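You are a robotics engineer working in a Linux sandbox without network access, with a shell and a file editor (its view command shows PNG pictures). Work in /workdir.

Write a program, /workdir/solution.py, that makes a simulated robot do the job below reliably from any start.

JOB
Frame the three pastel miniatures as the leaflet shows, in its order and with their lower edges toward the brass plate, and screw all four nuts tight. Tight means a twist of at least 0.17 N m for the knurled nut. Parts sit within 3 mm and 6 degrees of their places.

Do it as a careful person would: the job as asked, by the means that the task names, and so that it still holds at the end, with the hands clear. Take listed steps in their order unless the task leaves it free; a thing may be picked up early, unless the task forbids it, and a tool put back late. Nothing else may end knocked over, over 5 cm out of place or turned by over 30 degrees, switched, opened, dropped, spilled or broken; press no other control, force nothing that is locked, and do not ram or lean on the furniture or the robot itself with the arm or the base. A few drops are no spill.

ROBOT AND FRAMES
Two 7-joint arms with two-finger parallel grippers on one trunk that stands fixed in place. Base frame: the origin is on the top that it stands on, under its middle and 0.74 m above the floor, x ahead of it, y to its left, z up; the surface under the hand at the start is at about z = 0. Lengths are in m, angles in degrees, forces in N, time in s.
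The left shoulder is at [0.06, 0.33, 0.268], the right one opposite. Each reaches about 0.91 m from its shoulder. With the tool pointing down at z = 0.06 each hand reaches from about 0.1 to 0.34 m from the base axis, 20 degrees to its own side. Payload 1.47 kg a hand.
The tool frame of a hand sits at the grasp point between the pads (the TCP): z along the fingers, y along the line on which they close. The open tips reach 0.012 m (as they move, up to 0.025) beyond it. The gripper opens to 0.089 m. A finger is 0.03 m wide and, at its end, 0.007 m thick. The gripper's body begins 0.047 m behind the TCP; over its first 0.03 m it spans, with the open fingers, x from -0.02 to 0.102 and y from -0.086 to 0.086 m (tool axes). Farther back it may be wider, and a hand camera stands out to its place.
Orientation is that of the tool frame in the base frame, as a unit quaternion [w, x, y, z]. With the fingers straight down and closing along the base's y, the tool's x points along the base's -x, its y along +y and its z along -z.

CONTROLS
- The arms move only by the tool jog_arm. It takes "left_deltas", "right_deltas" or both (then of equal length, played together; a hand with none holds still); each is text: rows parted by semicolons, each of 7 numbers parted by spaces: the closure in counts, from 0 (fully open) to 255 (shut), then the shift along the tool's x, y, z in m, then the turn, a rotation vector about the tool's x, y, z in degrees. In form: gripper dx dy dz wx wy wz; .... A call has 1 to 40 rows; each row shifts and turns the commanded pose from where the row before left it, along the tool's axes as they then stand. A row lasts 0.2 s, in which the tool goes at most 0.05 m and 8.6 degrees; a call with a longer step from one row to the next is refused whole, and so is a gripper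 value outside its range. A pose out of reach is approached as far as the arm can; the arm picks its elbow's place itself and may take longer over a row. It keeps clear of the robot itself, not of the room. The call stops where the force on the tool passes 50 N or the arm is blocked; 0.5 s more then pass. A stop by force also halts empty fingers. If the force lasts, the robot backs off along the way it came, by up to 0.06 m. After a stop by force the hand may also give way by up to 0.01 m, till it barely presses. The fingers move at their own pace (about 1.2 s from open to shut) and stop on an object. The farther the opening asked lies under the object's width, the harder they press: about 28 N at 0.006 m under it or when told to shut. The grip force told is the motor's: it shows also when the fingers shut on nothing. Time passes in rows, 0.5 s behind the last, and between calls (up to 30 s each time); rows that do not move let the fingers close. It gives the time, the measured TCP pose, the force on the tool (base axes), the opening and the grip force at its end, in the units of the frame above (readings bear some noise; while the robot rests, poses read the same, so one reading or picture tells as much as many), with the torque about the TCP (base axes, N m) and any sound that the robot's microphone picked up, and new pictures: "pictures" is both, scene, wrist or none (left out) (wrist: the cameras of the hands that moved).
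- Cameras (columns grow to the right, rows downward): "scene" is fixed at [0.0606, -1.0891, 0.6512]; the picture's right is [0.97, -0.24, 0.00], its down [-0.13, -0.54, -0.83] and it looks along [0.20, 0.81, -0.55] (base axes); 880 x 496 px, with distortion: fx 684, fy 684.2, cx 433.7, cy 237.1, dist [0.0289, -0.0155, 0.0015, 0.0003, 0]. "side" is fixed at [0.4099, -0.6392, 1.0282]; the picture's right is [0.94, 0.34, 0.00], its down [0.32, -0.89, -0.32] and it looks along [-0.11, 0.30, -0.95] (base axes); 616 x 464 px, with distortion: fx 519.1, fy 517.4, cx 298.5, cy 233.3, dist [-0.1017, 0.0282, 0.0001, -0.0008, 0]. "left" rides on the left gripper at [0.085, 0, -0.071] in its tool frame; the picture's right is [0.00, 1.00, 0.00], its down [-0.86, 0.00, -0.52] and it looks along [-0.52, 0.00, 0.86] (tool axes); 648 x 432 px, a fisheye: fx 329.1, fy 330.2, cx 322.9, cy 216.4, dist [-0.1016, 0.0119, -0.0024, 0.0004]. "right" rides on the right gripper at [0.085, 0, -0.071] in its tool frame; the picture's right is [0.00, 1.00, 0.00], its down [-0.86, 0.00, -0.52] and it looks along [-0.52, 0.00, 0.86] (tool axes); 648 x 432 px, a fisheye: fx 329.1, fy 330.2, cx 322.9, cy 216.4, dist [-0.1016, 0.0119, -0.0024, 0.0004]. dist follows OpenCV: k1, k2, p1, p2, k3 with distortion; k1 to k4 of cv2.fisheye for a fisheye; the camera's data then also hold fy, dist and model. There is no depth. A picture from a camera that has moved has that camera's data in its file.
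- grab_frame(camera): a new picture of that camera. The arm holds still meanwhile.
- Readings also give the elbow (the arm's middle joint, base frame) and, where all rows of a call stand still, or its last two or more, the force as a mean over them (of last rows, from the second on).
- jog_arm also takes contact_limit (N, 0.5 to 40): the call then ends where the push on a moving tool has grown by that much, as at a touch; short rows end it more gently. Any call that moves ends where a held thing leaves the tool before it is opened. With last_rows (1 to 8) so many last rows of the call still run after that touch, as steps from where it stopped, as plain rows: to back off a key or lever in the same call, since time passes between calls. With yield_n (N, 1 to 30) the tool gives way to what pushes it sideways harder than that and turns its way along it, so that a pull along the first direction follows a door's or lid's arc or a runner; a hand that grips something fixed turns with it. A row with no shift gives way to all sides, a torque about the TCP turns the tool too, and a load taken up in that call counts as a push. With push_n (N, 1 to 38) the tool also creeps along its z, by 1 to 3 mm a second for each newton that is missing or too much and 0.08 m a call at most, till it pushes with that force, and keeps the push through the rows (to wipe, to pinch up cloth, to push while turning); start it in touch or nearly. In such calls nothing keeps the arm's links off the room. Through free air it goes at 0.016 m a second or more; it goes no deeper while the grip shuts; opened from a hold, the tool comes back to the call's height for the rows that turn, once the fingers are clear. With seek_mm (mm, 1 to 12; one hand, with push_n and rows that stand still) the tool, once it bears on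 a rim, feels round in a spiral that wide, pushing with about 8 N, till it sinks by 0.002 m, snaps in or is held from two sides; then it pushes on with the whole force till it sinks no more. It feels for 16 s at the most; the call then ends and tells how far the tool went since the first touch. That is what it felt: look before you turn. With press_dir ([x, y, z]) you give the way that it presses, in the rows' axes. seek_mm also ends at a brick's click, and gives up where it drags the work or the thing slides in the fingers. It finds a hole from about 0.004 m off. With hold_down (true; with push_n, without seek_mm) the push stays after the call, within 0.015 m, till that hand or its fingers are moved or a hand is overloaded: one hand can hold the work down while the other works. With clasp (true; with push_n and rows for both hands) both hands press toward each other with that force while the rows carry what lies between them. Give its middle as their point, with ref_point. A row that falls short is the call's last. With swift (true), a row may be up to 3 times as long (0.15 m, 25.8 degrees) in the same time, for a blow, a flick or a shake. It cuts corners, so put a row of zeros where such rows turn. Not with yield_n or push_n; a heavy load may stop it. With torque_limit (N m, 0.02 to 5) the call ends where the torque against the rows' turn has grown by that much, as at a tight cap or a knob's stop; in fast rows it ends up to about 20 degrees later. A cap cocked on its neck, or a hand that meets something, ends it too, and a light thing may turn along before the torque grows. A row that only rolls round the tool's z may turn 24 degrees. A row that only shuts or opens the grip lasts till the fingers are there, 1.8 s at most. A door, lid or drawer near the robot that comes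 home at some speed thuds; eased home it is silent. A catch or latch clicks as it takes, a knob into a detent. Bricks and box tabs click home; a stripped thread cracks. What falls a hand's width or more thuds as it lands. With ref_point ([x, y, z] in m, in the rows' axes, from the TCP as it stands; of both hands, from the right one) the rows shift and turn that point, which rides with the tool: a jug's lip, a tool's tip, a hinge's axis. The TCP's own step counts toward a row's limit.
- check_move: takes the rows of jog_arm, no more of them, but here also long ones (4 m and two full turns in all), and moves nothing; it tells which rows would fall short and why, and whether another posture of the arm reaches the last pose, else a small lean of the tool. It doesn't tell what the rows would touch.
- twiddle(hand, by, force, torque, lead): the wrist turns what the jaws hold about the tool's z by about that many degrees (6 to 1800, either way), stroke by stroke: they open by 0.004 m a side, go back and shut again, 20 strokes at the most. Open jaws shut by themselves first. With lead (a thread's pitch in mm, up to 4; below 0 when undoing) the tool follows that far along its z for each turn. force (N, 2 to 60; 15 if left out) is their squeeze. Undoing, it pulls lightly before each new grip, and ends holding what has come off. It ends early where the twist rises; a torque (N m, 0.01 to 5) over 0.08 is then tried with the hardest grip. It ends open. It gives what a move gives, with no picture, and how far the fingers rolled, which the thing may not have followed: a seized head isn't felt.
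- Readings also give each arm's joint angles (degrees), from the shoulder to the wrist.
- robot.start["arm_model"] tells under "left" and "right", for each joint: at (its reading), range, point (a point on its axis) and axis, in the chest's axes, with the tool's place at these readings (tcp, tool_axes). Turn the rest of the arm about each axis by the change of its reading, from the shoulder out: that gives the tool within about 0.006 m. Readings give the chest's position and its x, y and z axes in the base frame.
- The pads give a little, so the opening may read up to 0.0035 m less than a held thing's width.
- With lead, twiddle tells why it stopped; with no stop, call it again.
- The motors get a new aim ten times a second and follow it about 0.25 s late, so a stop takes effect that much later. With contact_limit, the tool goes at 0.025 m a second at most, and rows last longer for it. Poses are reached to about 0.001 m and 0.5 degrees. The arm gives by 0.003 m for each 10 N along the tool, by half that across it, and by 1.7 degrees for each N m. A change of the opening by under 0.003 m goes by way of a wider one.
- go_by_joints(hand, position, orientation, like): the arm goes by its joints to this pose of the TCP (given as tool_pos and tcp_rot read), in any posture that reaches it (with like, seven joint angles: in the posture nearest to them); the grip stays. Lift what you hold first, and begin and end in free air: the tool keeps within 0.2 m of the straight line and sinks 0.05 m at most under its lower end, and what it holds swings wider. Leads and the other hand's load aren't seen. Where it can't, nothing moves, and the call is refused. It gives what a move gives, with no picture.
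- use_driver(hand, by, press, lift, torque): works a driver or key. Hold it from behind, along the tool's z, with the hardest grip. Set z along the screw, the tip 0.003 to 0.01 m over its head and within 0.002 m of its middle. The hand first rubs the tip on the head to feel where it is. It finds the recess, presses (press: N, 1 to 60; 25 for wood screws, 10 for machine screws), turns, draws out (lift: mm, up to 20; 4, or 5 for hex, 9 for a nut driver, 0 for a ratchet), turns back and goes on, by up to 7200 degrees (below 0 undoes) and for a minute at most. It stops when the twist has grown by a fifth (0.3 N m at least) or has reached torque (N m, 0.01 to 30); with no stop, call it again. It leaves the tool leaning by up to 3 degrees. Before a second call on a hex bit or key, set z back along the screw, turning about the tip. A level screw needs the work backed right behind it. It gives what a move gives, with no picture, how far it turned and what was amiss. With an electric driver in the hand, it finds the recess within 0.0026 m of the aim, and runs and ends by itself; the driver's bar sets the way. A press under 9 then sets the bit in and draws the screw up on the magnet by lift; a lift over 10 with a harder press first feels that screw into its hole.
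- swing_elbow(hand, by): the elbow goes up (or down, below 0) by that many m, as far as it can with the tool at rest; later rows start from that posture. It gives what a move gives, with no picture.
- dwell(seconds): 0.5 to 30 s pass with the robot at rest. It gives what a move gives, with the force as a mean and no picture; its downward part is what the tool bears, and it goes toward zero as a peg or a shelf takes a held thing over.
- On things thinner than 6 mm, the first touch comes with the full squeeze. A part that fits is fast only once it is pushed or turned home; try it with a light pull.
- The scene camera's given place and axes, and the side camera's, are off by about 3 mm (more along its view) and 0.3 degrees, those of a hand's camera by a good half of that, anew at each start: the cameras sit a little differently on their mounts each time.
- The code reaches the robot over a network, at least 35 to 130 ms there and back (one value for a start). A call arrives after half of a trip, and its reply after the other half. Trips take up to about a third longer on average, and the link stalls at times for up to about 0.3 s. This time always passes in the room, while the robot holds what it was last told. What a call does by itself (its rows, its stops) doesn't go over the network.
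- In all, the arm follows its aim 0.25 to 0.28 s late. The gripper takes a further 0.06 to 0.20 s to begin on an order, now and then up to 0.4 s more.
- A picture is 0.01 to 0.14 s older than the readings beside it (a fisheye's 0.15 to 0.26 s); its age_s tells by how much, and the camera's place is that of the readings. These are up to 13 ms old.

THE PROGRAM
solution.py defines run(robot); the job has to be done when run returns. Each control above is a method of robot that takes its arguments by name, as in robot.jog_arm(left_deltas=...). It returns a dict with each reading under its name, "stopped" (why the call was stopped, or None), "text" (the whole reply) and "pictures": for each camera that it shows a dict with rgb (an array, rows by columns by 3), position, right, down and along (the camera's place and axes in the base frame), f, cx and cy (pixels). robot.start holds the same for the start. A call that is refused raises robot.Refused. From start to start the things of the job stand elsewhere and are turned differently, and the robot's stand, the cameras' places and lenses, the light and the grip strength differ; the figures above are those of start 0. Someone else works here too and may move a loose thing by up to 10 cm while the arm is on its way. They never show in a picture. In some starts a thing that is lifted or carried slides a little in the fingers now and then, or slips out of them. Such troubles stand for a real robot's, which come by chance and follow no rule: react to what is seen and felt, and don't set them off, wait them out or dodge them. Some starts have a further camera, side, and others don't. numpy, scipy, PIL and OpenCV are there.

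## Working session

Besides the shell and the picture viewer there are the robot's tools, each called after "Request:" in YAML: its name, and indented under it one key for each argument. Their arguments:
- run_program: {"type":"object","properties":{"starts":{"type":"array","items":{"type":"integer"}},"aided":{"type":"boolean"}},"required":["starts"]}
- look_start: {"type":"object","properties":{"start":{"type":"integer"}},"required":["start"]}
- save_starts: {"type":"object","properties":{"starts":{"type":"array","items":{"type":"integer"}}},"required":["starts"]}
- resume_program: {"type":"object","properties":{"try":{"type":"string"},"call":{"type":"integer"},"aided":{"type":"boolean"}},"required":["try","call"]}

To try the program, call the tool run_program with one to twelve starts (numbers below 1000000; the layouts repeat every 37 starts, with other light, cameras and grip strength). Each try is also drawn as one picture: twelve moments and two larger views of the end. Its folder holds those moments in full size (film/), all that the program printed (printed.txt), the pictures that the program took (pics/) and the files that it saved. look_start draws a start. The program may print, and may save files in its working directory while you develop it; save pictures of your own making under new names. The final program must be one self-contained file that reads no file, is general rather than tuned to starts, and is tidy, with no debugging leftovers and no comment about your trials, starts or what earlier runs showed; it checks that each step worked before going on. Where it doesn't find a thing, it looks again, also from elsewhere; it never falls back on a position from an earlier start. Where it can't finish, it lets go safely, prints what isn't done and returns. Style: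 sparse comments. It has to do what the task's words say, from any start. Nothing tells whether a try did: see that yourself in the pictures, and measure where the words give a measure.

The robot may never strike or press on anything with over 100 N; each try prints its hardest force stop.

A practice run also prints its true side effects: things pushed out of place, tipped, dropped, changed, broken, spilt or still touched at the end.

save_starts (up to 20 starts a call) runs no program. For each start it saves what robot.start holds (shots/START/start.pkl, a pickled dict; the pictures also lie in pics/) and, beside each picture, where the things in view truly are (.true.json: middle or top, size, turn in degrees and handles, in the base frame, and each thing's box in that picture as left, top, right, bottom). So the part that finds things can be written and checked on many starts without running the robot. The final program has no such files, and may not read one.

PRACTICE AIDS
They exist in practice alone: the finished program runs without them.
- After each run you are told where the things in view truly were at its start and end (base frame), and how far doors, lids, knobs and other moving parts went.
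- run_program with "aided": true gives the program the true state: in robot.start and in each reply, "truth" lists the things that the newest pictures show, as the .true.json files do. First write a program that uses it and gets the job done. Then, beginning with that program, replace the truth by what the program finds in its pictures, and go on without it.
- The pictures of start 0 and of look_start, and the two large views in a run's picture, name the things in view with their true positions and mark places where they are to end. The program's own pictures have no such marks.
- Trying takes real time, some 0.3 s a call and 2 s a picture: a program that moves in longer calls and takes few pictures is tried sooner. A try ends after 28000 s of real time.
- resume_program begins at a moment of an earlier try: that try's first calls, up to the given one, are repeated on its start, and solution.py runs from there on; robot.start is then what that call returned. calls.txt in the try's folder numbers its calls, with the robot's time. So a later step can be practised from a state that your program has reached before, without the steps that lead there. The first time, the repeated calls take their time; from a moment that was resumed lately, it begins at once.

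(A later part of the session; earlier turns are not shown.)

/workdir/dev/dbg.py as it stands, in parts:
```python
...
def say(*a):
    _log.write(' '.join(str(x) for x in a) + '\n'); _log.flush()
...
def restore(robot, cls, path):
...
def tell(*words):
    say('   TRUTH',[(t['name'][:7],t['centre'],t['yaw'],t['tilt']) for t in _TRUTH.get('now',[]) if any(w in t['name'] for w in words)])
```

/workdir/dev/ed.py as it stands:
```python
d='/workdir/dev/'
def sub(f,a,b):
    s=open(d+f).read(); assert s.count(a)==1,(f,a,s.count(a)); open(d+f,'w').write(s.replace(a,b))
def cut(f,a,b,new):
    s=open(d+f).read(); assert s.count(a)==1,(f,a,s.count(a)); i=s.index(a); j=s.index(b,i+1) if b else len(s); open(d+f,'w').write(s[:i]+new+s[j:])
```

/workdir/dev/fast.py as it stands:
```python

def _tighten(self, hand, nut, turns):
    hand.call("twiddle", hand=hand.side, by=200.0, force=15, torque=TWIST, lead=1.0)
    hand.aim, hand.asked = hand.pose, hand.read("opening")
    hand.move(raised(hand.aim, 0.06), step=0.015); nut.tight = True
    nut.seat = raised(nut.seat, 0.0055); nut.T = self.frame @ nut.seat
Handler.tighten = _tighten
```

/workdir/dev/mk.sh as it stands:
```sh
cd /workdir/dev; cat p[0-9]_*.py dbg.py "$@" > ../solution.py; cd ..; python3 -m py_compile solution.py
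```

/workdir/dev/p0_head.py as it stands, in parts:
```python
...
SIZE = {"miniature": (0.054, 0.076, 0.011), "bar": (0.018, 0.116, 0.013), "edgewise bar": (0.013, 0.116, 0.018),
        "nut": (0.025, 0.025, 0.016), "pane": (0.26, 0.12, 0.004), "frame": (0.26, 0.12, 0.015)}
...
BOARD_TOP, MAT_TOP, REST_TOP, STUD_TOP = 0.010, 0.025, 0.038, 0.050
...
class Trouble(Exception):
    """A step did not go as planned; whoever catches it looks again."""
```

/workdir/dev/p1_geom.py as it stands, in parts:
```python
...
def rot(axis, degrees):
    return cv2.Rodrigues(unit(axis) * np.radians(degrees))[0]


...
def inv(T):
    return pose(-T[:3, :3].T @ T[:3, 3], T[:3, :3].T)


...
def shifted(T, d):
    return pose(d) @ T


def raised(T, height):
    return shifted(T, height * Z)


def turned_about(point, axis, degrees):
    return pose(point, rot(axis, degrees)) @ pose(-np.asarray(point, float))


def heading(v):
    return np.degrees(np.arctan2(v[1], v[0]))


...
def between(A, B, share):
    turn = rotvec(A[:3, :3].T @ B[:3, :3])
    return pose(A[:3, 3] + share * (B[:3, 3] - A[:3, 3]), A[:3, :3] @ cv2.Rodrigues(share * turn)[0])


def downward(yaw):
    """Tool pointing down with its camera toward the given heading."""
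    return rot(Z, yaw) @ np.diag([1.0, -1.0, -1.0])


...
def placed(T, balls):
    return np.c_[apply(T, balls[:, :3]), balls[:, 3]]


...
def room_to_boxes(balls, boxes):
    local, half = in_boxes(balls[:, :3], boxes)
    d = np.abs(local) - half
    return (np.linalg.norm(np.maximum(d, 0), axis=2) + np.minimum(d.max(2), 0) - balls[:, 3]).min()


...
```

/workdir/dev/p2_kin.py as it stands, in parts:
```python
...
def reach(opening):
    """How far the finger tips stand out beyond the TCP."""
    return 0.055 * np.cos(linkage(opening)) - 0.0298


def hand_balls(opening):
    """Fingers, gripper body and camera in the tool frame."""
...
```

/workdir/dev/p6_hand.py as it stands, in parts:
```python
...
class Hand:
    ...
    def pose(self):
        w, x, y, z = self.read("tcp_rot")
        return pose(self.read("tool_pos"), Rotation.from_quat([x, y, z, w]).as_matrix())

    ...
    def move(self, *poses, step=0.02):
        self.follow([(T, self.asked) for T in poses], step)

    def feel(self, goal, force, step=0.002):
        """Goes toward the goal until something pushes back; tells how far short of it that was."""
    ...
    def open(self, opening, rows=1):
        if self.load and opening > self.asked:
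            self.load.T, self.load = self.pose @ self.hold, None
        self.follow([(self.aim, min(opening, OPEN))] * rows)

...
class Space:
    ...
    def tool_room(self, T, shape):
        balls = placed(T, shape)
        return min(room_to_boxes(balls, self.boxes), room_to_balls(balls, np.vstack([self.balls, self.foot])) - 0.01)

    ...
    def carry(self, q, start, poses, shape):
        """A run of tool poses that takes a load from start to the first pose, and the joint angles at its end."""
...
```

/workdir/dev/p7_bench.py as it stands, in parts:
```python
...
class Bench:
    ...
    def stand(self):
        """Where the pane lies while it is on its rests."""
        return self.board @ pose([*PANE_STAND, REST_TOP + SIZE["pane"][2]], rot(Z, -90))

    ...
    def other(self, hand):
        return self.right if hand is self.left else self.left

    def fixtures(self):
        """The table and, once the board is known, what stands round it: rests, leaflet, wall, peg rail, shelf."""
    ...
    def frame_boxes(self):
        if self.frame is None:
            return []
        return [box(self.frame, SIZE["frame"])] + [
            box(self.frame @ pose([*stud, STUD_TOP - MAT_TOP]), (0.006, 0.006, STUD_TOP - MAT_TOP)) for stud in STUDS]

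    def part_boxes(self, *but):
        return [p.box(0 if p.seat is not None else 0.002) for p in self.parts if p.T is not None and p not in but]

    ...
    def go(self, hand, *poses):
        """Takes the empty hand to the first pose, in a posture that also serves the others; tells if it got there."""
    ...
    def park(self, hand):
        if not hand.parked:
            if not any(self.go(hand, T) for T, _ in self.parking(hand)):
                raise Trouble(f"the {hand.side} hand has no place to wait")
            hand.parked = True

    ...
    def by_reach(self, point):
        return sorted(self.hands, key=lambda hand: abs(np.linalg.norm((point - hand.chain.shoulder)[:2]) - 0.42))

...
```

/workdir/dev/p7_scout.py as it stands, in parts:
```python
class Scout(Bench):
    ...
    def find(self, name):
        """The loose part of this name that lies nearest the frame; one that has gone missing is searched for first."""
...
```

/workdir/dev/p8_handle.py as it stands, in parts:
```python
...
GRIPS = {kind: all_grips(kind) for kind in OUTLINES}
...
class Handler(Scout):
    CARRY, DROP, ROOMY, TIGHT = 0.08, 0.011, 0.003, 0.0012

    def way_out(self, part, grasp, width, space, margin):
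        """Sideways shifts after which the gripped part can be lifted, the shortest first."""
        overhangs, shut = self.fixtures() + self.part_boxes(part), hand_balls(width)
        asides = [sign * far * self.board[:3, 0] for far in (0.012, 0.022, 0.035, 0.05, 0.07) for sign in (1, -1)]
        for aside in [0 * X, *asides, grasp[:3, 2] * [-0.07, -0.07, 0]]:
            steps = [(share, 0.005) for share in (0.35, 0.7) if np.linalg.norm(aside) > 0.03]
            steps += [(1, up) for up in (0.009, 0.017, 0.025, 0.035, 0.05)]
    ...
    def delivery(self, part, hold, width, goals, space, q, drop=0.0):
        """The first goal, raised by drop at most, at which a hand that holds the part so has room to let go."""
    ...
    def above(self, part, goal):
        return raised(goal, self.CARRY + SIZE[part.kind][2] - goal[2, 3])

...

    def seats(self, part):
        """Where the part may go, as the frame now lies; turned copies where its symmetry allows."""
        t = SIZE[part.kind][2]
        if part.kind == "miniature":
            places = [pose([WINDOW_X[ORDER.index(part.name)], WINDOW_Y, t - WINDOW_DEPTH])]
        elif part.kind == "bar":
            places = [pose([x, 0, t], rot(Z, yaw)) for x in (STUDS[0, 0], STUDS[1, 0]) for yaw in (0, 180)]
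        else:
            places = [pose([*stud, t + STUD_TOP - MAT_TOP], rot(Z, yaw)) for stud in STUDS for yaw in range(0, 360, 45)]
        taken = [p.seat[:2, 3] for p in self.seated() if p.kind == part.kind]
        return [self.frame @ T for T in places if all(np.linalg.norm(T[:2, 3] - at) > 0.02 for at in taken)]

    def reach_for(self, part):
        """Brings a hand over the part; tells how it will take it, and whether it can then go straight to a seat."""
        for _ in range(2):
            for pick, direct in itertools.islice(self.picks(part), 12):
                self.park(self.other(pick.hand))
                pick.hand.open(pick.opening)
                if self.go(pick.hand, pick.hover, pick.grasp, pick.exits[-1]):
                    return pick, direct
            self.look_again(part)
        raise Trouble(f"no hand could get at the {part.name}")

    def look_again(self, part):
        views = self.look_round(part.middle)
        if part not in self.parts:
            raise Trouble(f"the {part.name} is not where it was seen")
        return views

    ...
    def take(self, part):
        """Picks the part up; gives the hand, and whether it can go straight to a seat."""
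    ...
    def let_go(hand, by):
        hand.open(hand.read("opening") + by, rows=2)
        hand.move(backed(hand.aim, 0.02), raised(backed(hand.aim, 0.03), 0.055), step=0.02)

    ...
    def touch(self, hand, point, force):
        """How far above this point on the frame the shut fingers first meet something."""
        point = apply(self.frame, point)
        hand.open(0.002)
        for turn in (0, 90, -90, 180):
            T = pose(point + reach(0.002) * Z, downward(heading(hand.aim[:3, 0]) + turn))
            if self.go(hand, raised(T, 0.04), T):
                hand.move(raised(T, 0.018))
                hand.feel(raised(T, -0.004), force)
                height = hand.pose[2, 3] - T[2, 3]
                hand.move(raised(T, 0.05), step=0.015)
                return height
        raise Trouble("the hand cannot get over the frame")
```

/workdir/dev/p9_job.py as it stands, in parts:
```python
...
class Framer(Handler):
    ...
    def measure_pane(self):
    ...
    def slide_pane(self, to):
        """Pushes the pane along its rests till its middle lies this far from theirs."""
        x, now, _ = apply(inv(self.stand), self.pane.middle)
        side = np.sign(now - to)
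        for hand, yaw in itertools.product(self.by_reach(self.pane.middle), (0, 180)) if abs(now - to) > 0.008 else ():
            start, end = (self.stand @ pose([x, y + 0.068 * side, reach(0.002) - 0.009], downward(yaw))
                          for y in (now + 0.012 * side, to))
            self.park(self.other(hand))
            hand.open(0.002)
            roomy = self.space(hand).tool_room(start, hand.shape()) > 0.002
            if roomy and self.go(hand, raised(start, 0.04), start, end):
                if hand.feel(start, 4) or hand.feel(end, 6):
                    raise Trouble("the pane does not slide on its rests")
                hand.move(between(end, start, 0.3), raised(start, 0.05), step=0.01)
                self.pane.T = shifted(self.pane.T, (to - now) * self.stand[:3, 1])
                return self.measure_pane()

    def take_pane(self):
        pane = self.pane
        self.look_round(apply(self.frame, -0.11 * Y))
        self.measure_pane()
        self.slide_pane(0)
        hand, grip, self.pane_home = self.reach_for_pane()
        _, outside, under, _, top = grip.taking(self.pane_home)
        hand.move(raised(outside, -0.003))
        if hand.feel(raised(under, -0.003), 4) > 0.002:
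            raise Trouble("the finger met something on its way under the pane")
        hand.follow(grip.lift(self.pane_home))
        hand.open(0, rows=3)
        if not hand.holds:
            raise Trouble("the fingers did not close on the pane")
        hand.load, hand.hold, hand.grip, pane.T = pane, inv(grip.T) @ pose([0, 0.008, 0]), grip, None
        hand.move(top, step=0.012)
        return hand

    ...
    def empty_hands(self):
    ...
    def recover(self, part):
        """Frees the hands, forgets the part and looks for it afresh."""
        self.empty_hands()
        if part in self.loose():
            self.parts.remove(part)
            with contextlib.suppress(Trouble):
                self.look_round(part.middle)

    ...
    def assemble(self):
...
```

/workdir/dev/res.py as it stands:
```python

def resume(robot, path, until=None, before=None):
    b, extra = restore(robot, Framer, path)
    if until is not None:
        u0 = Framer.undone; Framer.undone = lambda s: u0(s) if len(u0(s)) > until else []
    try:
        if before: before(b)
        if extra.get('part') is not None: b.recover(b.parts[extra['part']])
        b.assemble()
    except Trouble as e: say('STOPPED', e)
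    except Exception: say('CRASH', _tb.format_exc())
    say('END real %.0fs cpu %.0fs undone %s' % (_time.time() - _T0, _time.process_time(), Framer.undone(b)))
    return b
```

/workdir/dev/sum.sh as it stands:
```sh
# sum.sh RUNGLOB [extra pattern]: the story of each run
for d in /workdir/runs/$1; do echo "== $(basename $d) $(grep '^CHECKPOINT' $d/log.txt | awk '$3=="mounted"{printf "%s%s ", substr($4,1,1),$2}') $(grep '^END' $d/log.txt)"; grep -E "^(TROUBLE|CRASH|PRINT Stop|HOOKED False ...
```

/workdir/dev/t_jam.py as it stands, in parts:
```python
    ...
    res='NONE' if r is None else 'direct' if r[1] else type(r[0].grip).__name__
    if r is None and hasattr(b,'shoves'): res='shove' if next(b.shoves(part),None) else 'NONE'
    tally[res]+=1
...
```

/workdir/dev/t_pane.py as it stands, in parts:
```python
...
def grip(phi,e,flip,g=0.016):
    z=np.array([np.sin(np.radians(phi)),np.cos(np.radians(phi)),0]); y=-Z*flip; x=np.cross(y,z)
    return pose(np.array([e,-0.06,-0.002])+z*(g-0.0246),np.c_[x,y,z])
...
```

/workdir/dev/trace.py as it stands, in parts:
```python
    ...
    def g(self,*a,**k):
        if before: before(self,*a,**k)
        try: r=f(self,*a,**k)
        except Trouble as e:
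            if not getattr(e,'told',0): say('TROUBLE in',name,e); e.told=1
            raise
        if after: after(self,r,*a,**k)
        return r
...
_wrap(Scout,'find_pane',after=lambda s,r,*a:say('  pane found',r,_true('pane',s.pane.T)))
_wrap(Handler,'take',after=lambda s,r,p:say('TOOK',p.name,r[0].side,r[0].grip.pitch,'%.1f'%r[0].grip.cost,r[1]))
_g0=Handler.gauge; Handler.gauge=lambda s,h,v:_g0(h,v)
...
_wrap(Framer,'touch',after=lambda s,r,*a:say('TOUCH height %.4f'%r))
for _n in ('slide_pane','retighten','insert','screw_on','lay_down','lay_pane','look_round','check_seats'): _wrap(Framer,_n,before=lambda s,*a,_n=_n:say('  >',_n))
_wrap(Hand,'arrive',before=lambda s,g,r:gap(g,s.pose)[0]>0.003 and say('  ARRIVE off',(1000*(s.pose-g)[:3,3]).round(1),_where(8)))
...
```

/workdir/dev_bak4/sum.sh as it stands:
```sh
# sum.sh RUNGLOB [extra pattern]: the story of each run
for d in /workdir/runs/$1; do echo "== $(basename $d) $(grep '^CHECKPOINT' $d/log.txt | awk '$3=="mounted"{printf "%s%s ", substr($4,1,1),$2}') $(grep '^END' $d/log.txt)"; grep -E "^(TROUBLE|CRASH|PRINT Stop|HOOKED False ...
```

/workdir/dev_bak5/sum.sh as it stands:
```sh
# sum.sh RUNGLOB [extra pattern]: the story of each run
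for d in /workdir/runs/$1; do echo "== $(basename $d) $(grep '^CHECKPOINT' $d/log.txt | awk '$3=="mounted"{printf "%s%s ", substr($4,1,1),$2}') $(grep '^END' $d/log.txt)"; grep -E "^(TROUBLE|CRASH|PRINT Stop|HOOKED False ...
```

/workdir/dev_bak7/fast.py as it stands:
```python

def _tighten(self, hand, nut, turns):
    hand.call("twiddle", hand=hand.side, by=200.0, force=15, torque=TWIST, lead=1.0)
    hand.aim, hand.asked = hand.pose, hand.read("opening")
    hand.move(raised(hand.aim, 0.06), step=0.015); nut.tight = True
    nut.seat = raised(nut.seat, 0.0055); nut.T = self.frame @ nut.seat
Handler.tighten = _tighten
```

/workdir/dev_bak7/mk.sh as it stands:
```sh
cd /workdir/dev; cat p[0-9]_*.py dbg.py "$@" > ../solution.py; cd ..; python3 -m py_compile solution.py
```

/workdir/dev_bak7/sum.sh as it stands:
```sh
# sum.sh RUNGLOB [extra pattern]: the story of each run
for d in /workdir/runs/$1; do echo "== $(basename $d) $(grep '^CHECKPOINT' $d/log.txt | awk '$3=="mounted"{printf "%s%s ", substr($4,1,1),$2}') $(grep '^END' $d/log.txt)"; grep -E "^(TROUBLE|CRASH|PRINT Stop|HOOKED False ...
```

```bash
cd /workdir/dev; python3 - <<'E'
from ed import *
sub('p8_handle.py','''    def seats(self, part):
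''','''    def shoves(self, part):
        """Hands, and the poses between which their shut fingers can push the part out of a corner."""
        def rooms(way):
            return np.array([room_to_boxes(placed(pose(far * way), balls), walls) for far in (0.015, 0.035, 0.07, 0.11)])

        balls, shut = part.balls(), hand_balls(self.SHUT)
        floor = max(0, (balls[:, 2] - balls[:, 3]).min())
        walls = self.fixtures()[1 if floor < BOARD_TOP / 2 else 2:] + self.frame_boxes() + self.part_boxes(part)
        ways = [rot(Z, heading(part.T[:3, 1]) + turn) @ X for turn in range(0, 360, 15 if part.kind == "nut" else 90)]
        ways = [way for way in ways if rooms(way)[:2].min() > -0.005]
        for way, hand in itertools.product(sorted(ways, key=lambda way: -np.minimum(rooms(way), 0.03).sum()),
                                           self.by_reach(part.middle)):
            space, rear = self.space(hand, part, alone=True), ((balls[:, :3] - part.middle) @ way - balls[:, 3]).min()
            for aside, turn in itertools.product((0, 0.005, -0.005, 0.01, -0.01, 0.014, -0.014), (90, -90)):
                tips = part.middle + (rear - 0.015) * way + aside * np.cross(Z, way)
                start = pose([*tips[:2], floor + 0.005 + reach(self.SHUT)], downward(heading(way) + turn))
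                end = shifted(start, 0.045 * way)
                if min(space.tool_room(T, shut) for T in (raised(start, 0.02), start, between(start, end, 0.5), end)) > 0.001:
                    yield hand, start, end

    def push(self, hand, start, end):
        """Pushes with the shut fingers from start to end; tells whether the hand could get there."""
        self.park(self.other(hand))
        hand.open(self.SHUT)
        if not self.go(hand, raised(start, 0.04), start, end):
            return False
        if hand.feel(start, 4) or hand.feel(end, 6):
            raise Trouble("the fingers met something that does not slide")
        hand.move(between(end, start, 0.3), raised(start, 0.05), step=0.01)
        return True

    def seats(self, part):
''')
sub('p8_handle.py','''            self.look_again(part)
        raise Trouble(f"no hand could get at the {part.name}")
''','''            self.look_again(part)
        if any(self.push(*shove) for shove in self.shoves(part)):
            raise Trouble(f"the {part.name} had to be pushed into the open")
        raise Trouble(f"no hand could get at the {part.name}")
''')
sub('p8_handle.py','CARRY, DROP, ROOMY, TIGHT = 0.08, 0.011, 0.003, 0.0012','CARRY, DROP, ROOMY, TIGHT, SHUT = 0.08, 0.011, 0.003, 0.0012, 0.002')
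sub('p8_handle.py','''        hand.open(0.002)
        for turn in (0, 90, -90, 180):
            T = pose(point + reach(0.002) * Z,''','''        hand.open(self.SHUT)
        for turn in (0, 90, -90, 180):
            T = pose(point + reach(self.SHUT) * Z,''')
cut('p9_job.py','''            start, end = (self.stand @ pose([x, y + 0.068''','''    def take_pane''','''            start, end = (self.stand @ pose([x, y + 0.068 * side, reach(self.SHUT) - 0.009], downward(yaw))
                          for y in (now + 0.012 * side, to))
            roomy = self.space(hand, alone=True).tool_room(start, hand_balls(self.SHUT)) > 0.002
            if roomy and self.push(hand, start, end):
                self.pane.T = shifted(self.pane.T, (to - now) * self.stand[:3, 1])
                return self.measure_pane()

''')
sub('trace.py',"r[0].grip.pitch,'%.1f'%r[0].grip.cost,r[1])","getattr(r[0].grip,'pitch','ROUGH'),'%.1f'%getattr(r[0].grip,'cost',0),r[1])")
sub('trace.py',"for _n in ('slide_pane',","for _n in ('push','slide_pane',")
E
sed -i "s/res='shove' if next(b.shoves(part),None) else 'NONE'/sh=next(b.shoves(part),None); res='shove' if sh else 'NONE'; how+=' '+str(sh and (inv(b.frame)@sh[2]-inv(b.frame)@sh[1])[:2,3].round(3))/" t_jam.py
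(timeout 550 python3 t_jam.py nut 1 40 > /tmp/jn.txt 2>&1 &  timeout 550 python3 t_jam.py bar 1 30 > /tmp/jb.txt 2>&1; wait); grep -E "NONE|shove|Counter|Error" /tmp/jn.txt /tmp/jb.txt
```

```text
/tmp/jn.txt:1 flat [-0.043 -0.014] front yaw 48 gap 1 [-25. -73.] shove None 14s
/tmp/jn.txt:33 flat [-0.043 -0.012] front yaw 270 gap 0 [ -4. -72.] shove None 13s
/tmp/jn.txt:33 side [-0.044  0.01 ] back yaw 3 gap 0 [-38.  73.] shove None 10s
/tmp/jn.txt:4 over [ 0.044 -0.01 ] front yaw 92 gap 0 [-63. -72.] shove None 11s
/tmp/jn.txt:0 flat [-0.044 -0.009] front yaw 102 gap 0 [-49. -72.] shove None 13s
/tmp/jn.txt:5 flat [ 0.044 -0.008] front yaw 350 gap 1 [-56. -73.] shove None 10s
/tmp/jn.txt:Counter({'RoughGrip': 24, 'Grip': 8, 'shove': 6, 'direct': 2})
/tmp/jb.txt:1 -3 [-0.002 -0.045] right yaw 177 gap 0 [142.  -4.] shove None 3s
/tmp/jb.txt:7 0 [-0.045 -0.   ] front yaw 90 gap 1 [  4. -70.] shove None 3s
/tmp/jb.txt:4 -2 [-0.002 -0.045] left yaw -2 gap 0 [-141.    2.] shove None 3s
/tmp/jb.txt:33 -4 [-0.003 -0.045] right yaw 176 gap 0 [143. -11.] shove None 3s
/tmp/jb.txt:4 -1 [-0.001 -0.045] left yaw -1 gap 4 [-144.   11.] shove None 3s
/tmp/jb.txt:5 -3 [-0.003 -0.045] left yaw -3 gap 1 [-143.   12.] shove None 3s
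/tmp/jb.txt:5 0 [ 0.    -0.045] right yaw 180 gap 4 [143.  12.] shove None 3s
/tmp/jb.txt:0 4 [ 0.003 -0.045] left yaw 4 gap 0 [-143.  -14.] shove None 2s
/tmp/jb.txt:1 -0 [-0.    -0.045] left yaw -0 gap 4 [-143.    1.] shove None 3s
/tmp/jb.txt:7 1 [-0.045 -0.001] front yaw 91 gap 0 [ 23. -70.] shove None 3s
/tmp/jb.txt:5 -2 [-0.045  0.002] back yaw 268 gap 4 [-14.  75.] shove None 3s
/tmp/jb.txt:33 1 [ 0.001 -0.045] left yaw 1 gap 4 [-144.    1.] shove None 3s
/tmp/jb.txt:0 1 [0.045 0.001] back yaw 271 gap 1 [30. 71.] shove None 3s
/tmp/jb.txt:33 3 [-0.045 -0.003] front yaw 93 gap 4 [-35. -76.] shove None 4s
/tmp/jb.txt:7 -1 [ 0.045 -0.001] front yaw 89 gap 1 [ -8. -71.] shove None 2s
/tmp/jb.txt:7 0 [ 0.    -0.045] right yaw 180 gap 0 [139.  11.] shove None 2s
/tmp/jb.txt:7 4 [ 0.003 -0.045] right yaw 184 gap 1 [144.   6.] shove None 3s
/tmp/jb.txt:0 2 [ 0.002 -0.045] right yaw 182 gap 4 [145. -15.] shove None 3s
/tmp/jb.txt:4 -1 [-0.045  0.   ] back yaw 269 gap 4 [44. 74.] shove None 3s
/tmp/jb.txt:0 2 [ 0.002 -0.045] right yaw 182 gap 1 [142.  -2.] shove None 3s
/tmp/jb.txt:Counter({'shove': 20, 'Grip': 9, 'direct': 1})
```

```bash
cd /workdir; N=3 sh dev/sum.sh '040*'; cat dev/e15.py | head -40
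```

```text
== 040_start100 s81 b112 m142 b172 b203 p266 n297 n327 n357 n421  END real 1207s cpu 66s undone []
 gauged nut SLID [-2.36 -0.1 1.88 -0.01 0.39 0. ] off [ 0.1 -0.2 0.9] yaw -0/111 tilt 0/0
 @ 379 recover nut
== 040_start107 s117 b147 m177 b207 b238 p302 n332 n363 n393 n423  END real 1264s cpu 87s undone []
T locate the sunset is not where it was seen
 @ 62 recover sunset
 gauged birch SLID [-0.2 2.3 1.24 -0. 0. 0. ] off [-0.7 0.3 0.2] yaw -90/-90 tilt 0/0
== 040_start115 s82 b119 m154 b184 b214 p309 n339 n482 n512 n584  END real 1615s cpu 100s undone []
 gauged nut SLID [-1.43 0. -1.45 -0.01 1.01 0. ] off [-0.3 -0.2 0.7] yaw -90/9 tilt 1/1
 @ 372 recover nut
T screw_on the nut slipped out of the fingers
== 040_start163 s91 b121 m151 b182 b213 p362 n392  END real 3499s cpu 548s undone ['nut', 'nut', 'nut']
 gauged sunset SLID [ 0.2 -0.2 -3.24 -0.34 0. -0. ] off [-0.6 0.1 -0.5] yaw -90/-90 tilt 0/0
T take_pane the pane slipped out of the fingers
 @ 252 recover pane
== 040_start95 s234 b264 m340 b371 b427 p506 n537 n567 n597 n627  END real 1819s cpu 154s undone []
T arrive the right hand fell short
 @ 68 recover sunset
T arrive the right hand fell short
== 040_start97 s79 b109 m139 b170 b201 p264 n294 n324 n396 n426  END real 1190s cpu 59s undone []
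 @ 355 recover nut
def run(robot):
    b,_=restore(robot,Framer,'030_start48/state_141.pkl')
    try:
        for k in range(9):
            p=b.find('bar'); h,_=b.take(p); done=False; sp=b.space(h)
            for up,spot,sign in itertools.product((0.02,0.03,0.04,0.05,0.06),b.free_spots(p,h),(1,-1)):
                P=raised(spot,up)@pose(R=rot(Y,sign*(62+3*(k%5)))); T=P@inv(h.hold)
                if sp.tool_room(T,hand_balls(0.026))>0.003 and sp.carry(h.joints,h.aim,[raised(T,0.05),T],h.shape()):
                    b.carry(h,raised(T,0.05),T); h.move(T); h.open(0.026,rows=3); h.move(backed(h.aim,0.03),raised(backed(h.aim,0.04),0.06)); done=up; break
            say('DROPPED',done); b.recover(p); tell('spacer')
            if any(p.kind=='edgewise bar' for p in b.parts) or any('spacer' in t['name'] and 60<t['tilt']<120 for t in _TRUTH['now']): break
        checkpoint('edgewise')
        u0=Framer.undone; Framer.undone=lambda s:u0(s) if len(u0(s))>5 else []
        b.assemble()
    except Exception: say(_tb.format_exc())
```

```bash
cd /workdir; cat > dev/e17.py <<'E'

def jam(b, part, side, along, lean):
    """lays the part near the frame's edge and pushes it against it"""
    out = [-Y, Y, X, -X][side]; w, l, t = SIZE[part.kind]; half = abs(out @ [0.13, 0.06, 0])
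    c = out * (half + (0.045 if part.kind == 'nut' else 0.04)) + np.cross(Z, out) * along
    if lean:
        G0 = GRIPS['nut']; GRIPS['nut'] = [g for g in G0 if abs(g.pitch) == 45]
    h, _ = b.take(part)
    if lean: GRIPS['nut'] = G0
    yaws = range(0, 360, 15) if part.kind == 'nut' else (heading(out), heading(out) + 180)
    goals = [b.frame @ pose([*c[:2], BOARD_TOP - MAT_TOP + t], rot(Z, yaw)) for yaw in yaws]
    if lean:
        ax = h.grip.T[:3, 1]; goals = [T @ raised(turned_about(-t / 2 * Z, ax, -np.sign(h.grip.pitch) * 90), (w - t) / 2) for T in goals]
        goals.sort(key=lambda T: -abs(T[:3, 2] @ b.frame[:3, :3] @ rot(Z, lean) @ out))
    goal = b.delivery(part, h.hold, h.grip.width, goals, b.space(h), h.joints, b.DROP)
    b.carry(h, b.above(part, goal) @ inv(h.hold), goal @ inv(h.hold)); T = goal @ inv(h.hold)
    h.move(raised(T, 0.012), step=0.025); h.feel(raised(T, -0.002), 3); b.let_go(h, 0.012)
    h.open(b.SHUT)
    for turn in (90, -90):
        s, e = (b.frame @ pose([*(c + out * d)[:2], BOARD_TOP - MAT_TOP + 0.004 + reach(b.SHUT)], downward(heading(out) + turn))
                for d in (w / 2 + 0.016, w / 2 + 0.007 - (abs(c @ out) - half - w / 2) - (0.004 if lean else 0.0005)))
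        if b.go(h, raised(s, 0.04), s, e):
            h.feel(s, 4); h.feel(e, 1.5); h.move(between(h.aim, s, 0.3), raised(s, 0.05), step=0.01); break
    part.T = shifted(part.T, -0.03 * b.frame[:3, :3] @ out); b.recover(part); tell('knurled' if part.kind == 'nut' else 'spacer'); say('JAMMED')

def run(robot):
    import os
    s = os.getcwd().split('start')[-1].split('_')[0]
    path, name, jams = {'100': ('040_start100/state_266.pkl', 'nut', [(0, 0.03, 0), (0, -0.04, 1), (1, 0.02, 0), (0, 0.05, 90)]),
                        '97': ('040_start97/state_139.pkl', 'bar', [(2, 0.0, 0), (0, 0.01, 0)]),
                        '107': ('040_start107/state_302.pkl', 'nut', [(2, 0.01, 1), (0, 0.0, 45), (0, -0.05, 0), (1, -0.04, 90)])}[s]
    b, _ = restore(robot, Framer, path); u0 = Framer.undone
    for j in jams:
        try:
            left = len(u0(b)); Framer.undone = lambda s: u0(s) if len(u0(s)) >= left else []
            try: jam(b, b.find(name), *j)
            except Exception: say('JAM FAILED', _tb.format_exc()); b.empty_hands()
            b.assemble()
        except Exception: say('CRASH', _tb.format_exc())
    say('END real %.0fs cpu %.0fs undone %s' % (_time.time() - _T0, _time.process_time(), u0(b)))
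E
sh dev/mk.sh trace.py fast.py res.py e17.py
```

```text
(no output)
```

Request:
resume_program:
  try: "040_start100"
  call: 266
  aided: true

```text
start 100: the program ran to its end; ended at 1231 s after 426 calls; force stops 0; side effects: none; picture: runs/041_start100/film.png
truly, at the start (base frame, m): sunset miniature middle [0.335, -0.187, 0.016], turned 116.0 degrees; birch miniature middle [0.379, -0.474, 0.006], turned -64.0 degrees; moonlight miniature middle [0.563, -0.578, 0.011], turned -178.0 degrees; spacer bar middle [0.513, -0.412, 0.017], turned -87.0 degrees; spacer bar middle [0.773, -0.432, 0.017], turned 146.0 degrees; acrylic pane middle [0.317, -0.072, 0.04], turned 45.0 degrees; knurled nut middle [0.376, -0.274, 0.018], turned 15.0 degrees; knurled nut middle [0.754, -0.546, 0.018], turned 66.0 degrees; knurled nut middle [0.744, -0.325, 0.018], turned 78.0 degrees; knurled nut middle [0.381, -0.347, 0.018], turned -134.0 degrees; leaflet middle [0.698, -0.079, 0.133], turned -45.0 degrees; frame back middle [0.55, -0.228, 0.03], turned -45.0 degrees; framing work board middle [0.511, -0.267, 0.019], turned -45.0 degrees
truly, at the end (base frame, m): sunset miniature middle [0.501, -0.175, 0.028], turned -46.0 degrees; birch miniature middle [0.551, -0.226, 0.028], turned -46.0 degrees; moonlight miniature middle [0.602, -0.277, 0.028], turned -45.0 degrees; spacer bar middle [0.465, -0.143, 0.032], turned 134.0 degrees; spacer bar middle [0.632, -0.313, 0.032], turned 134.0 degrees; acrylic pane middle [0.548, -0.228, 0.04], turned -46.0 degrees; knurled nut middle [0.497, -0.112, 0.055], turned 36.0 degrees; knurled nut middle [0.599, -0.345, 0.055], turned -136.0 degrees; knurled nut middle [0.433, -0.175, 0.055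], turned -122.0 degrees; knurled nut middle [0.664, -0.282, 0.055], turned 25.0 degrees; frame back middle [0.548, -0.229, 0.03], turned -46.0 degrees; framing work board middle [0.511, -0.267, 0.019], turned -45.0 degrees; leaflet middle [0.698, -0.079, 0.133], turned -45.0 degrees
Trying again: the nut needs another grip.
```

Request:
resume_program:
  try: "040_start97"
  call: 139
  aided: true

```text
start 97: the program ran to its end; ended at 2699 s after 1457 calls; force stops 0; side effects: none; picture: runs/042_start97/film.png
truly, at the start (base frame, m): sunset miniature middle [0.501, -0.436, 0.016], turned -152.0 degrees; birch miniature middle [0.327, -0.218, 0.016], turned 20.0 degrees; moonlight miniature middle [0.376, -0.324, 0.016], turned -165.0 degrees; spacer bar middle [0.709, -0.576, 0.017], turned 151.0 degrees; spacer bar middle [0.517, -0.618, 0.007], turned 14.0 degrees; acrylic pane middle [0.317, -0.072, 0.04], turned 45.0 degrees; knurled nut middle [0.74, -0.399, 0.018], turned -171.0 degrees; knurled nut middle [0.424, -0.407, 0.012], turned -102.0 degrees; knurled nut middle [0.59, -0.41, 0.018], turned 135.0 degrees; knurled nut middle [0.453, -0.499, 0.008], turned -10.0 degrees; leaflet middle [0.655, -0.03, 0.133], turned -46.0 degrees; frame back middle [0.55, -0.228, 0.03], turned -45.0 degrees; framing work board middle [0.511, -0.267, 0.019], turned -45.0 degrees
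truly, at the end (base frame, m): sunset miniature middle [0.502, -0.174, 0.028], turned -45.0 degrees; birch miniature middle [0.551, -0.226, 0.029], turned -45.0 degrees; moonlight miniature middle [0.604, -0.276, 0.028], turned -45.0 degrees; spacer bar middle [0.626, -0.35, 0.017], turned 135.0 degrees; spacer bar middle [0.517, -0.618, 0.007], turned 14.0 degrees; acrylic pane middle [0.317, -0.072, 0.04], turned 45.0 degrees; knurled nut middle [0.74, -0.399, 0.018], turned -171.0 degrees; knurled nut middle [0.424, -0.407, 0.012], turned -102.0 degrees; knurled nut middle [0.59, -0.41, 0.018], turned 135.0 degrees; knurled nut middle [0.453, -0.499, 0.008], turned -10.0 degrees; frame back middle [0.55, -0.228, 0.03], turned -45.0 degrees; framing work board middle [0.511, -0.267, 0.019], turned -45.0 degrees; leaflet middle [0.655, -0.03, 0.133], turned -46.0 degrees
Trying again: the bar had to be pushed into the open.
Trying again: no hand could get at the bar.
Trying again: no hand could get at the bar.
Trying again: no hand could get at the bar.
Trying again: no hand could get at the bar.
Trying again: no hand could get at the bar.
Trying again: no hand could get at the bar.
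Trying again: no hand could get at the bar.
Trying again: no hand could get at the bar.
Trying again: no hand could get at the bar.
Trying again: no hand could get at the bar.
Trying again: no hand could get at the bar.
Trying again: no hand could get at the bar.
Trying again: no hand could get at the bar.
Trying again: no hand could get at the bar.
Trying again: no hand could get at the bar.
Trying again: no hand could get at the bar.
Trying again: no hand could get at the bar.
Trying again: no hand could get at the bar.
Trying again: no hand could get at the bar.
Trying again: no hand could get at the bar.
Trying again: no hand could get at the bar.
Trying again: no hand could get at the bar.
Trying again: no hand could get at the bar.
Trying again: no hand could get at the bar.
Trying again: no hand could get at the bar.
Trying again: no hand could get at the bar.
Trying again: no hand could get at the bar.
Trying again: no hand could get at the bar.
Trying again: no hand could get at the bar.
Trying again: no hand could get at the bar.
Trying again: no hand could get at the bar.
Trying again: no hand could get at the bar.
Trying again: no hand could get at the bar.
Trying again: no hand could get at the bar.
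Trying again: no hand could get at the bar.
Trying again: no hand could get at the bar.
Trying again: no hand could get at the bar.
Trying again: no hand could get at the bar.
Trying again: no hand could get at the bar.
Trying again: no hand could get at the bar.
Trying again: no hand could get at the bar.
Trying again: no hand could get at the bar.
Trying again: no hand could get at the bar.
Trying again: no hand could get at the bar.
Trying again: no hand could get at the bar.
Trying again: no hand could get at the bar.
Trying again: no hand could get at the bar.
```

```bash
cd /workdir; grep -vE "^    |^  DEV" runs/041_start100/log.txt | cut -c1-260 | head -90; echo; grep -vE "^    |^  DEV" runs/042_start97/log.txt | cut -c1-260 | head -50
```

```text
  located nut off [ 0.2 -0.2  0. ] yaw -45/78 tilt 0/0
  loose nut[ 376 -274   18] nut[ 744 -325   18] nut[ 381 -347   18] nut[ 754 -546   18]
  located nut off [-0.  -0.2  0. ] yaw -45/78 tilt 0/0
  ARRIVE off [-2.1 -2.1  0.8] feel<take<jam<run<<module>
  ARRIVE off [-2.7  0.1  1.6] follow<move<take<jam<run
TOOK nut right 0 0.5 True
  ARRIVE off [-2.  -3.1 -1.7] follow<move<carry<jam<run<<module>
  ARRIVE off [-0.3  3.6  0.3] follow<move<let_go<jam<run<<module>
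  ARRIVE off [-0.2  3.9  0.4] follow<open<jam<run<<module>
CHECKPOINT 292 recover nut
  > look_round
  loose nut[ 376 -274   18] nut[ 381 -347   18] nut[ 754 -546   18] nut[ 512 -308   18]
   TRUTH [('knurled', [0.376, -0.274, 0.018], 15.0, 0), ('knurled', [0.754, -0.546, 0.018], 66.0, 0), ('knurled', [0.512, -0.308, 0.018], 77.0, 0), ('knurled', [0.381, -0.347, 0.018], -134.0, 0)]
JAMMED
MOUNT nut
  located nut off [-0.1 -0.1  0. ] yaw -45/77 tilt 0/0
  loose nut[ 376 -274   18] nut[ 381 -347   18] nut[ 754 -546   18] nut[ 512 -308   18]
  located nut off [-0.2 -0.1  0. ] yaw -45/77 tilt 0/0
  ARRIVE off [ 3.1 -1.2 -1. ] follow<move<take<mount
TOOK nut right 0 0.5 True
  > screw_on
  ARRIVE off [ 2.4 -2.2 -0.6] follow<move<carry<line_up<screw_on
  gauged nut  [ 0.19  0.44  0.27 -0.08  0.04  0.  ] off [0.  0.4 0.4] yaw -45/77 tilt 0/0
  gauged nut  [ 0.04  0.09  0.13 -0.04  0.02 -0.  ] off [-0.4  0.2  0.8] yaw -45/78 tilt 0/0
  ARRIVE off [-1.7 -0.5 -3.3] follow<move<screw_on<mount
CHECKPOINT 335 mounted nut
  located nut off [-0.4  0.1  0. ] yaw -45/15 tilt 0/0
  loose nut[ 376 -274   18] nut[ 381 -347   18] nut[ 754 -546   18]
  located nut off [-0.4  0.1  0. ] yaw -45/15 tilt 0/0
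TOOK nut right 45 4.0 False
CHECKPOINT 360 recover nut
  > look_round
  loose nut[ 381 -347   18] nut[ 754 -546   18]
  perched; missing [] [('nut', '0.85', 'off [-0.5  0.3  0.9] yaw -135/-45 tilt 89/90')]
   TRUTH [('knurled', [0.462, -0.262, 0.022], -45.0, 90), ('knurled', [0.754, -0.546, 0.018], 66.0, 0), ('knurled', [0.433, -0.175, 0.055], -121.0, 0), ('knurled', [0.381, -0.347, 0.018], -134.0, 0)]
JAMMED
MOUNT nut
  > look_round
  loose nut[ 381 -348   18] nut[ 754 -546   18] nut[ 461 -262   23]t89
  located nut off [-0.4  0.2  1. ] yaw 44/-45 tilt 91/90
  loose nut[ 381 -348   18] nut[ 754 -546   18] nut[ 462 -262   23]t91
  located nut off [-0.5  0.2  0.8] yaw 44/-45 tilt 90/90
TOOK nut right -45 3.5 False
  > lay_down
  gauged nut  [ 1.27  0.03  0.57 -0.01 -0.67 -0.  ] off [-0.4 -0.5  0.6] yaw 0/58 tilt 1/1
CHECKPOINT 404 recover nut
  > look_round
  loose nut[ 381 -348   18] nut[ 754 -546   18] nut[ 422 -581    8]
CHECKPOINT 415 moved nut
MOUNT nut
  located nut off [0.2 0.  0. ] yaw -45/-134 tilt 0/0
  loose nut[ 381 -347   18] nut[ 754 -546   18] nut[ 422 -581    8]
  located nut off [-0.1 -0.1  0. ] yaw -45/-134 tilt 0/0
TOOK nut right 0 0.5 True
  > screw_on
  gauged nut  [-0.14 -0.09  1.44  0.02  0.07  0.  ] off [-0.5  0.6  0.6] yaw -45/-134 tilt 0/0
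  gauged nut  [ 0.29 -0.05  0.35  0.01 -0.19  0.  ] off [-0.3 -0.3  0.2] yaw -45/-134 tilt 0/0
  ARRIVE off [-0.9  1.1 -2.7] follow<move<screw_on<mount
CHECKPOINT 445 mounted nut
  located nut off [-0.4  0.1  0. ] yaw -45/66 tilt 0/0
  loose nut[ 754 -546   18] nut[ 422 -581    8]
  located nut off [-0.6  0.3  0. ] yaw -45/66 tilt 0/0
TOOK nut right 15 1.7 False
JAM FAILED Traceback (most recent call last):
  File "solution.py", line 2536, in run
  File "solution.py", line 2516, in jam
  File "solution.py", line 1684, in above
TypeError: 'NoneType' object is not subscriptable

  > lay_down
  gauged nut  [-0.53 -0.17 -1.21  0.03  0.14 -0.  ] off [-0.6 -0.5  0.4] yaw -0/111 tilt 0/1
  ARRIVE off [-2.6 -3.5  2.5] follow<move<let_go<lay_down<empty_hands
MOUNT nut
  located nut off [-0.3 -0.2  0.5] yaw 0/111 tilt 0/0
  loose nut[ 493 -397   18] nut[ 422 -581    8]
  located nut off [-0.  -0.4  0.5] yaw 0/111 tilt 0/0
  ARRIVE off [-3.1  1.   1.7] feel<take<mount<assemble
  ARRIVE off [-3.1  0.8  1.9] follow<open<take<mount
  ARRIVE off [-1.9  1.7  2.7] follow<move<take<mount
TOOK nut right 0 0.5 True
  > screw_on
  ARRIVE off [-4.1  1.5  1. ] follow<move<carry<line_up<screw_on
  gauged nut SLID [ 3.11 -0.03 -1.72 -0.01 -0.45 -0.  ] off [0.3 0.2 1. ] yaw -45/66 tilt 0/0
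  gauged nut  [-0.19 -0.01 -0.24 -0.02  0.02  0.  ] off [-0.2  0.2  1. ] yaw -46/65 tilt 0/0
  ARRIVE off [-1.4 -0.2 -3.4] follow<move<screw_on<mount
CHECKPOINT 502 mounted nut
  located nut off [-0.3  0.6  0. ] yaw -45/55 tilt 0/0
  loose nut[ 422 -580    8]
  located nut off [-0.3  0.7  0. ] yaw -45/55 tilt 0/0
TOOK nut right 45 4.0 False

  located bar off [ 0.4 -0.8 -0.5] yaw -29/151 tilt 0/0
  loose nut[ 590 -410   18] nut[ 424 -407   14]t34 nut[ 453 -498    8] nut[ 740 -399   18] bar[ 517 -618    6] bar[ 709 -577   17]
  located bar off [ 0.2 -0.7 -0.5] yaw -29/151 tilt 0/0
TOOK bar right 0 0.5 True
CHECKPOINT 164 recover bar
  > look_round
  loose nut[ 590 -410   18] nut[ 424 -407   14]t34 nut[ 453 -498    8] nut[ 740 -399   18] bar[ 517 -618    6] bar[ 650 -324   17]
   TRUTH [('spacer ', [0.65, -0.324, 0.017], 135.0, 0), ('spacer ', [0.517, -0.618, 0.007], 14.0, 0)]
JAMMED
MOUNT bar
  > look_round
  loose nut[ 590 -410   18] nut[ 424 -407   14]t34 nut[ 453 -498    8] nut[ 740 -399   18] bar[ 517 -618    6] bar[ 650 -324   17] bar[ 688 -211    8]t38
  > look_round
  loose nut[ 590 -410   18] nut[ 424 -407   14]t34 nut[ 453 -498    8] nut[ 740 -398   18] bar[ 517 -618    6] bar[ 650 -324   17] bar[ 688 -211    8]t38
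  > push
TROUBLE in take the bar had to be pushed into the open
PRINT Trying again: the bar had to be pushed into the open.
CHECKPOINT 200 recover bar
  > look_round
  loose nut[ 590 -410   18] nut[ 424 -407   14]t34 nut[ 453 -498    8] nut[ 739 -399   18] bar[ 517 -618    6] bar[ 688 -211    8]t38 bar[ 626 -350   17]
MOUNT bar
  > look_round
  loose nut[ 590 -410   18] nut[ 424 -407   14]t34 nut[ 453 -498    8] nut[ 740 -399   18] bar[ 517 -618    6] bar[ 688 -211    8]t38 bar[ 626 -350   17]
  > look_round
  loose nut[ 590 -410   18] nut[ 424 -407   14]t34 nut[ 453 -498    8] nut[ 740 -399   18] bar[ 517 -618    6] bar[ 688 -211    8]t38 bar[ 626 -350   17]
TROUBLE in take no hand could get at the bar
PRINT Trying again: no hand could get at the bar.
CHECKPOINT 231 recover bar
  > look_round
  loose nut[ 590 -410   18] nut[ 424 -407   14]t34 nut[ 453 -498    8] nut[ 740 -399   18] bar[ 517 -618    6] bar[ 688 -211    8]t38 bar[ 626 -350   17]
MOUNT bar
  > look_round
  loose nut[ 590 -410   18] nut[ 424 -407   14]t34 nut[ 453 -498    8] nut[ 740 -399   18] bar[ 517 -618    6] bar[ 688 -211    8]t38 bar[ 626 -350   17]
  > look_round
  loose nut[ 590 -410   18] nut[ 425 -407   12]t36 nut[ 453 -498    8] nut[ 740 -399   18] bar[ 517 -618    6] bar[ 688 -211    8]t38 bar[ 626 -350   17]
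TROUBLE in take no hand could get at the bar
PRINT Trying again: no hand could get at the bar.
CHECKPOINT 260 recover bar
  > look_round
  loose nut[ 590 -410   18] nut[ 425 -407   12]t36 nut[ 453 -498    8] nut[ 740 -399   18] bar[ 517 -618    6] bar[ 688 -211    8]t38 bar[ 626 -350   17]
MOUNT bar
  > look_round
  loose nut[ 590 -410   18] nut[ 425 -407   12]t36 nut[ 453 -498    8] nut[ 739 -399   18] bar[ 517 -618    6] bar[ 688 -211    8]t38 bar[ 626 -350   17]
  > look_round
  loose nut[ 590 -410   18] nut[ 426 -407   13]t42 nut[ 453 -498    8] nut[ 740 -399   18] bar[ 517 -618    6] bar[ 688 -211    8]t38 bar[ 626 -350   17]
TROUBLE in take no hand could get at the bar
PRINT Trying again: no hand could get at the bar.
CHECKPOINT 289 recover bar
  > look_round
  loose nut[ 590 -410   18] nut[ 426 -407   13]t42 nut[ 453 -498    8] nut[ 740 -399   18] bar[ 517 -618    6] bar[ 688 -211    8]t38 bar[ 626 -350   17]
```

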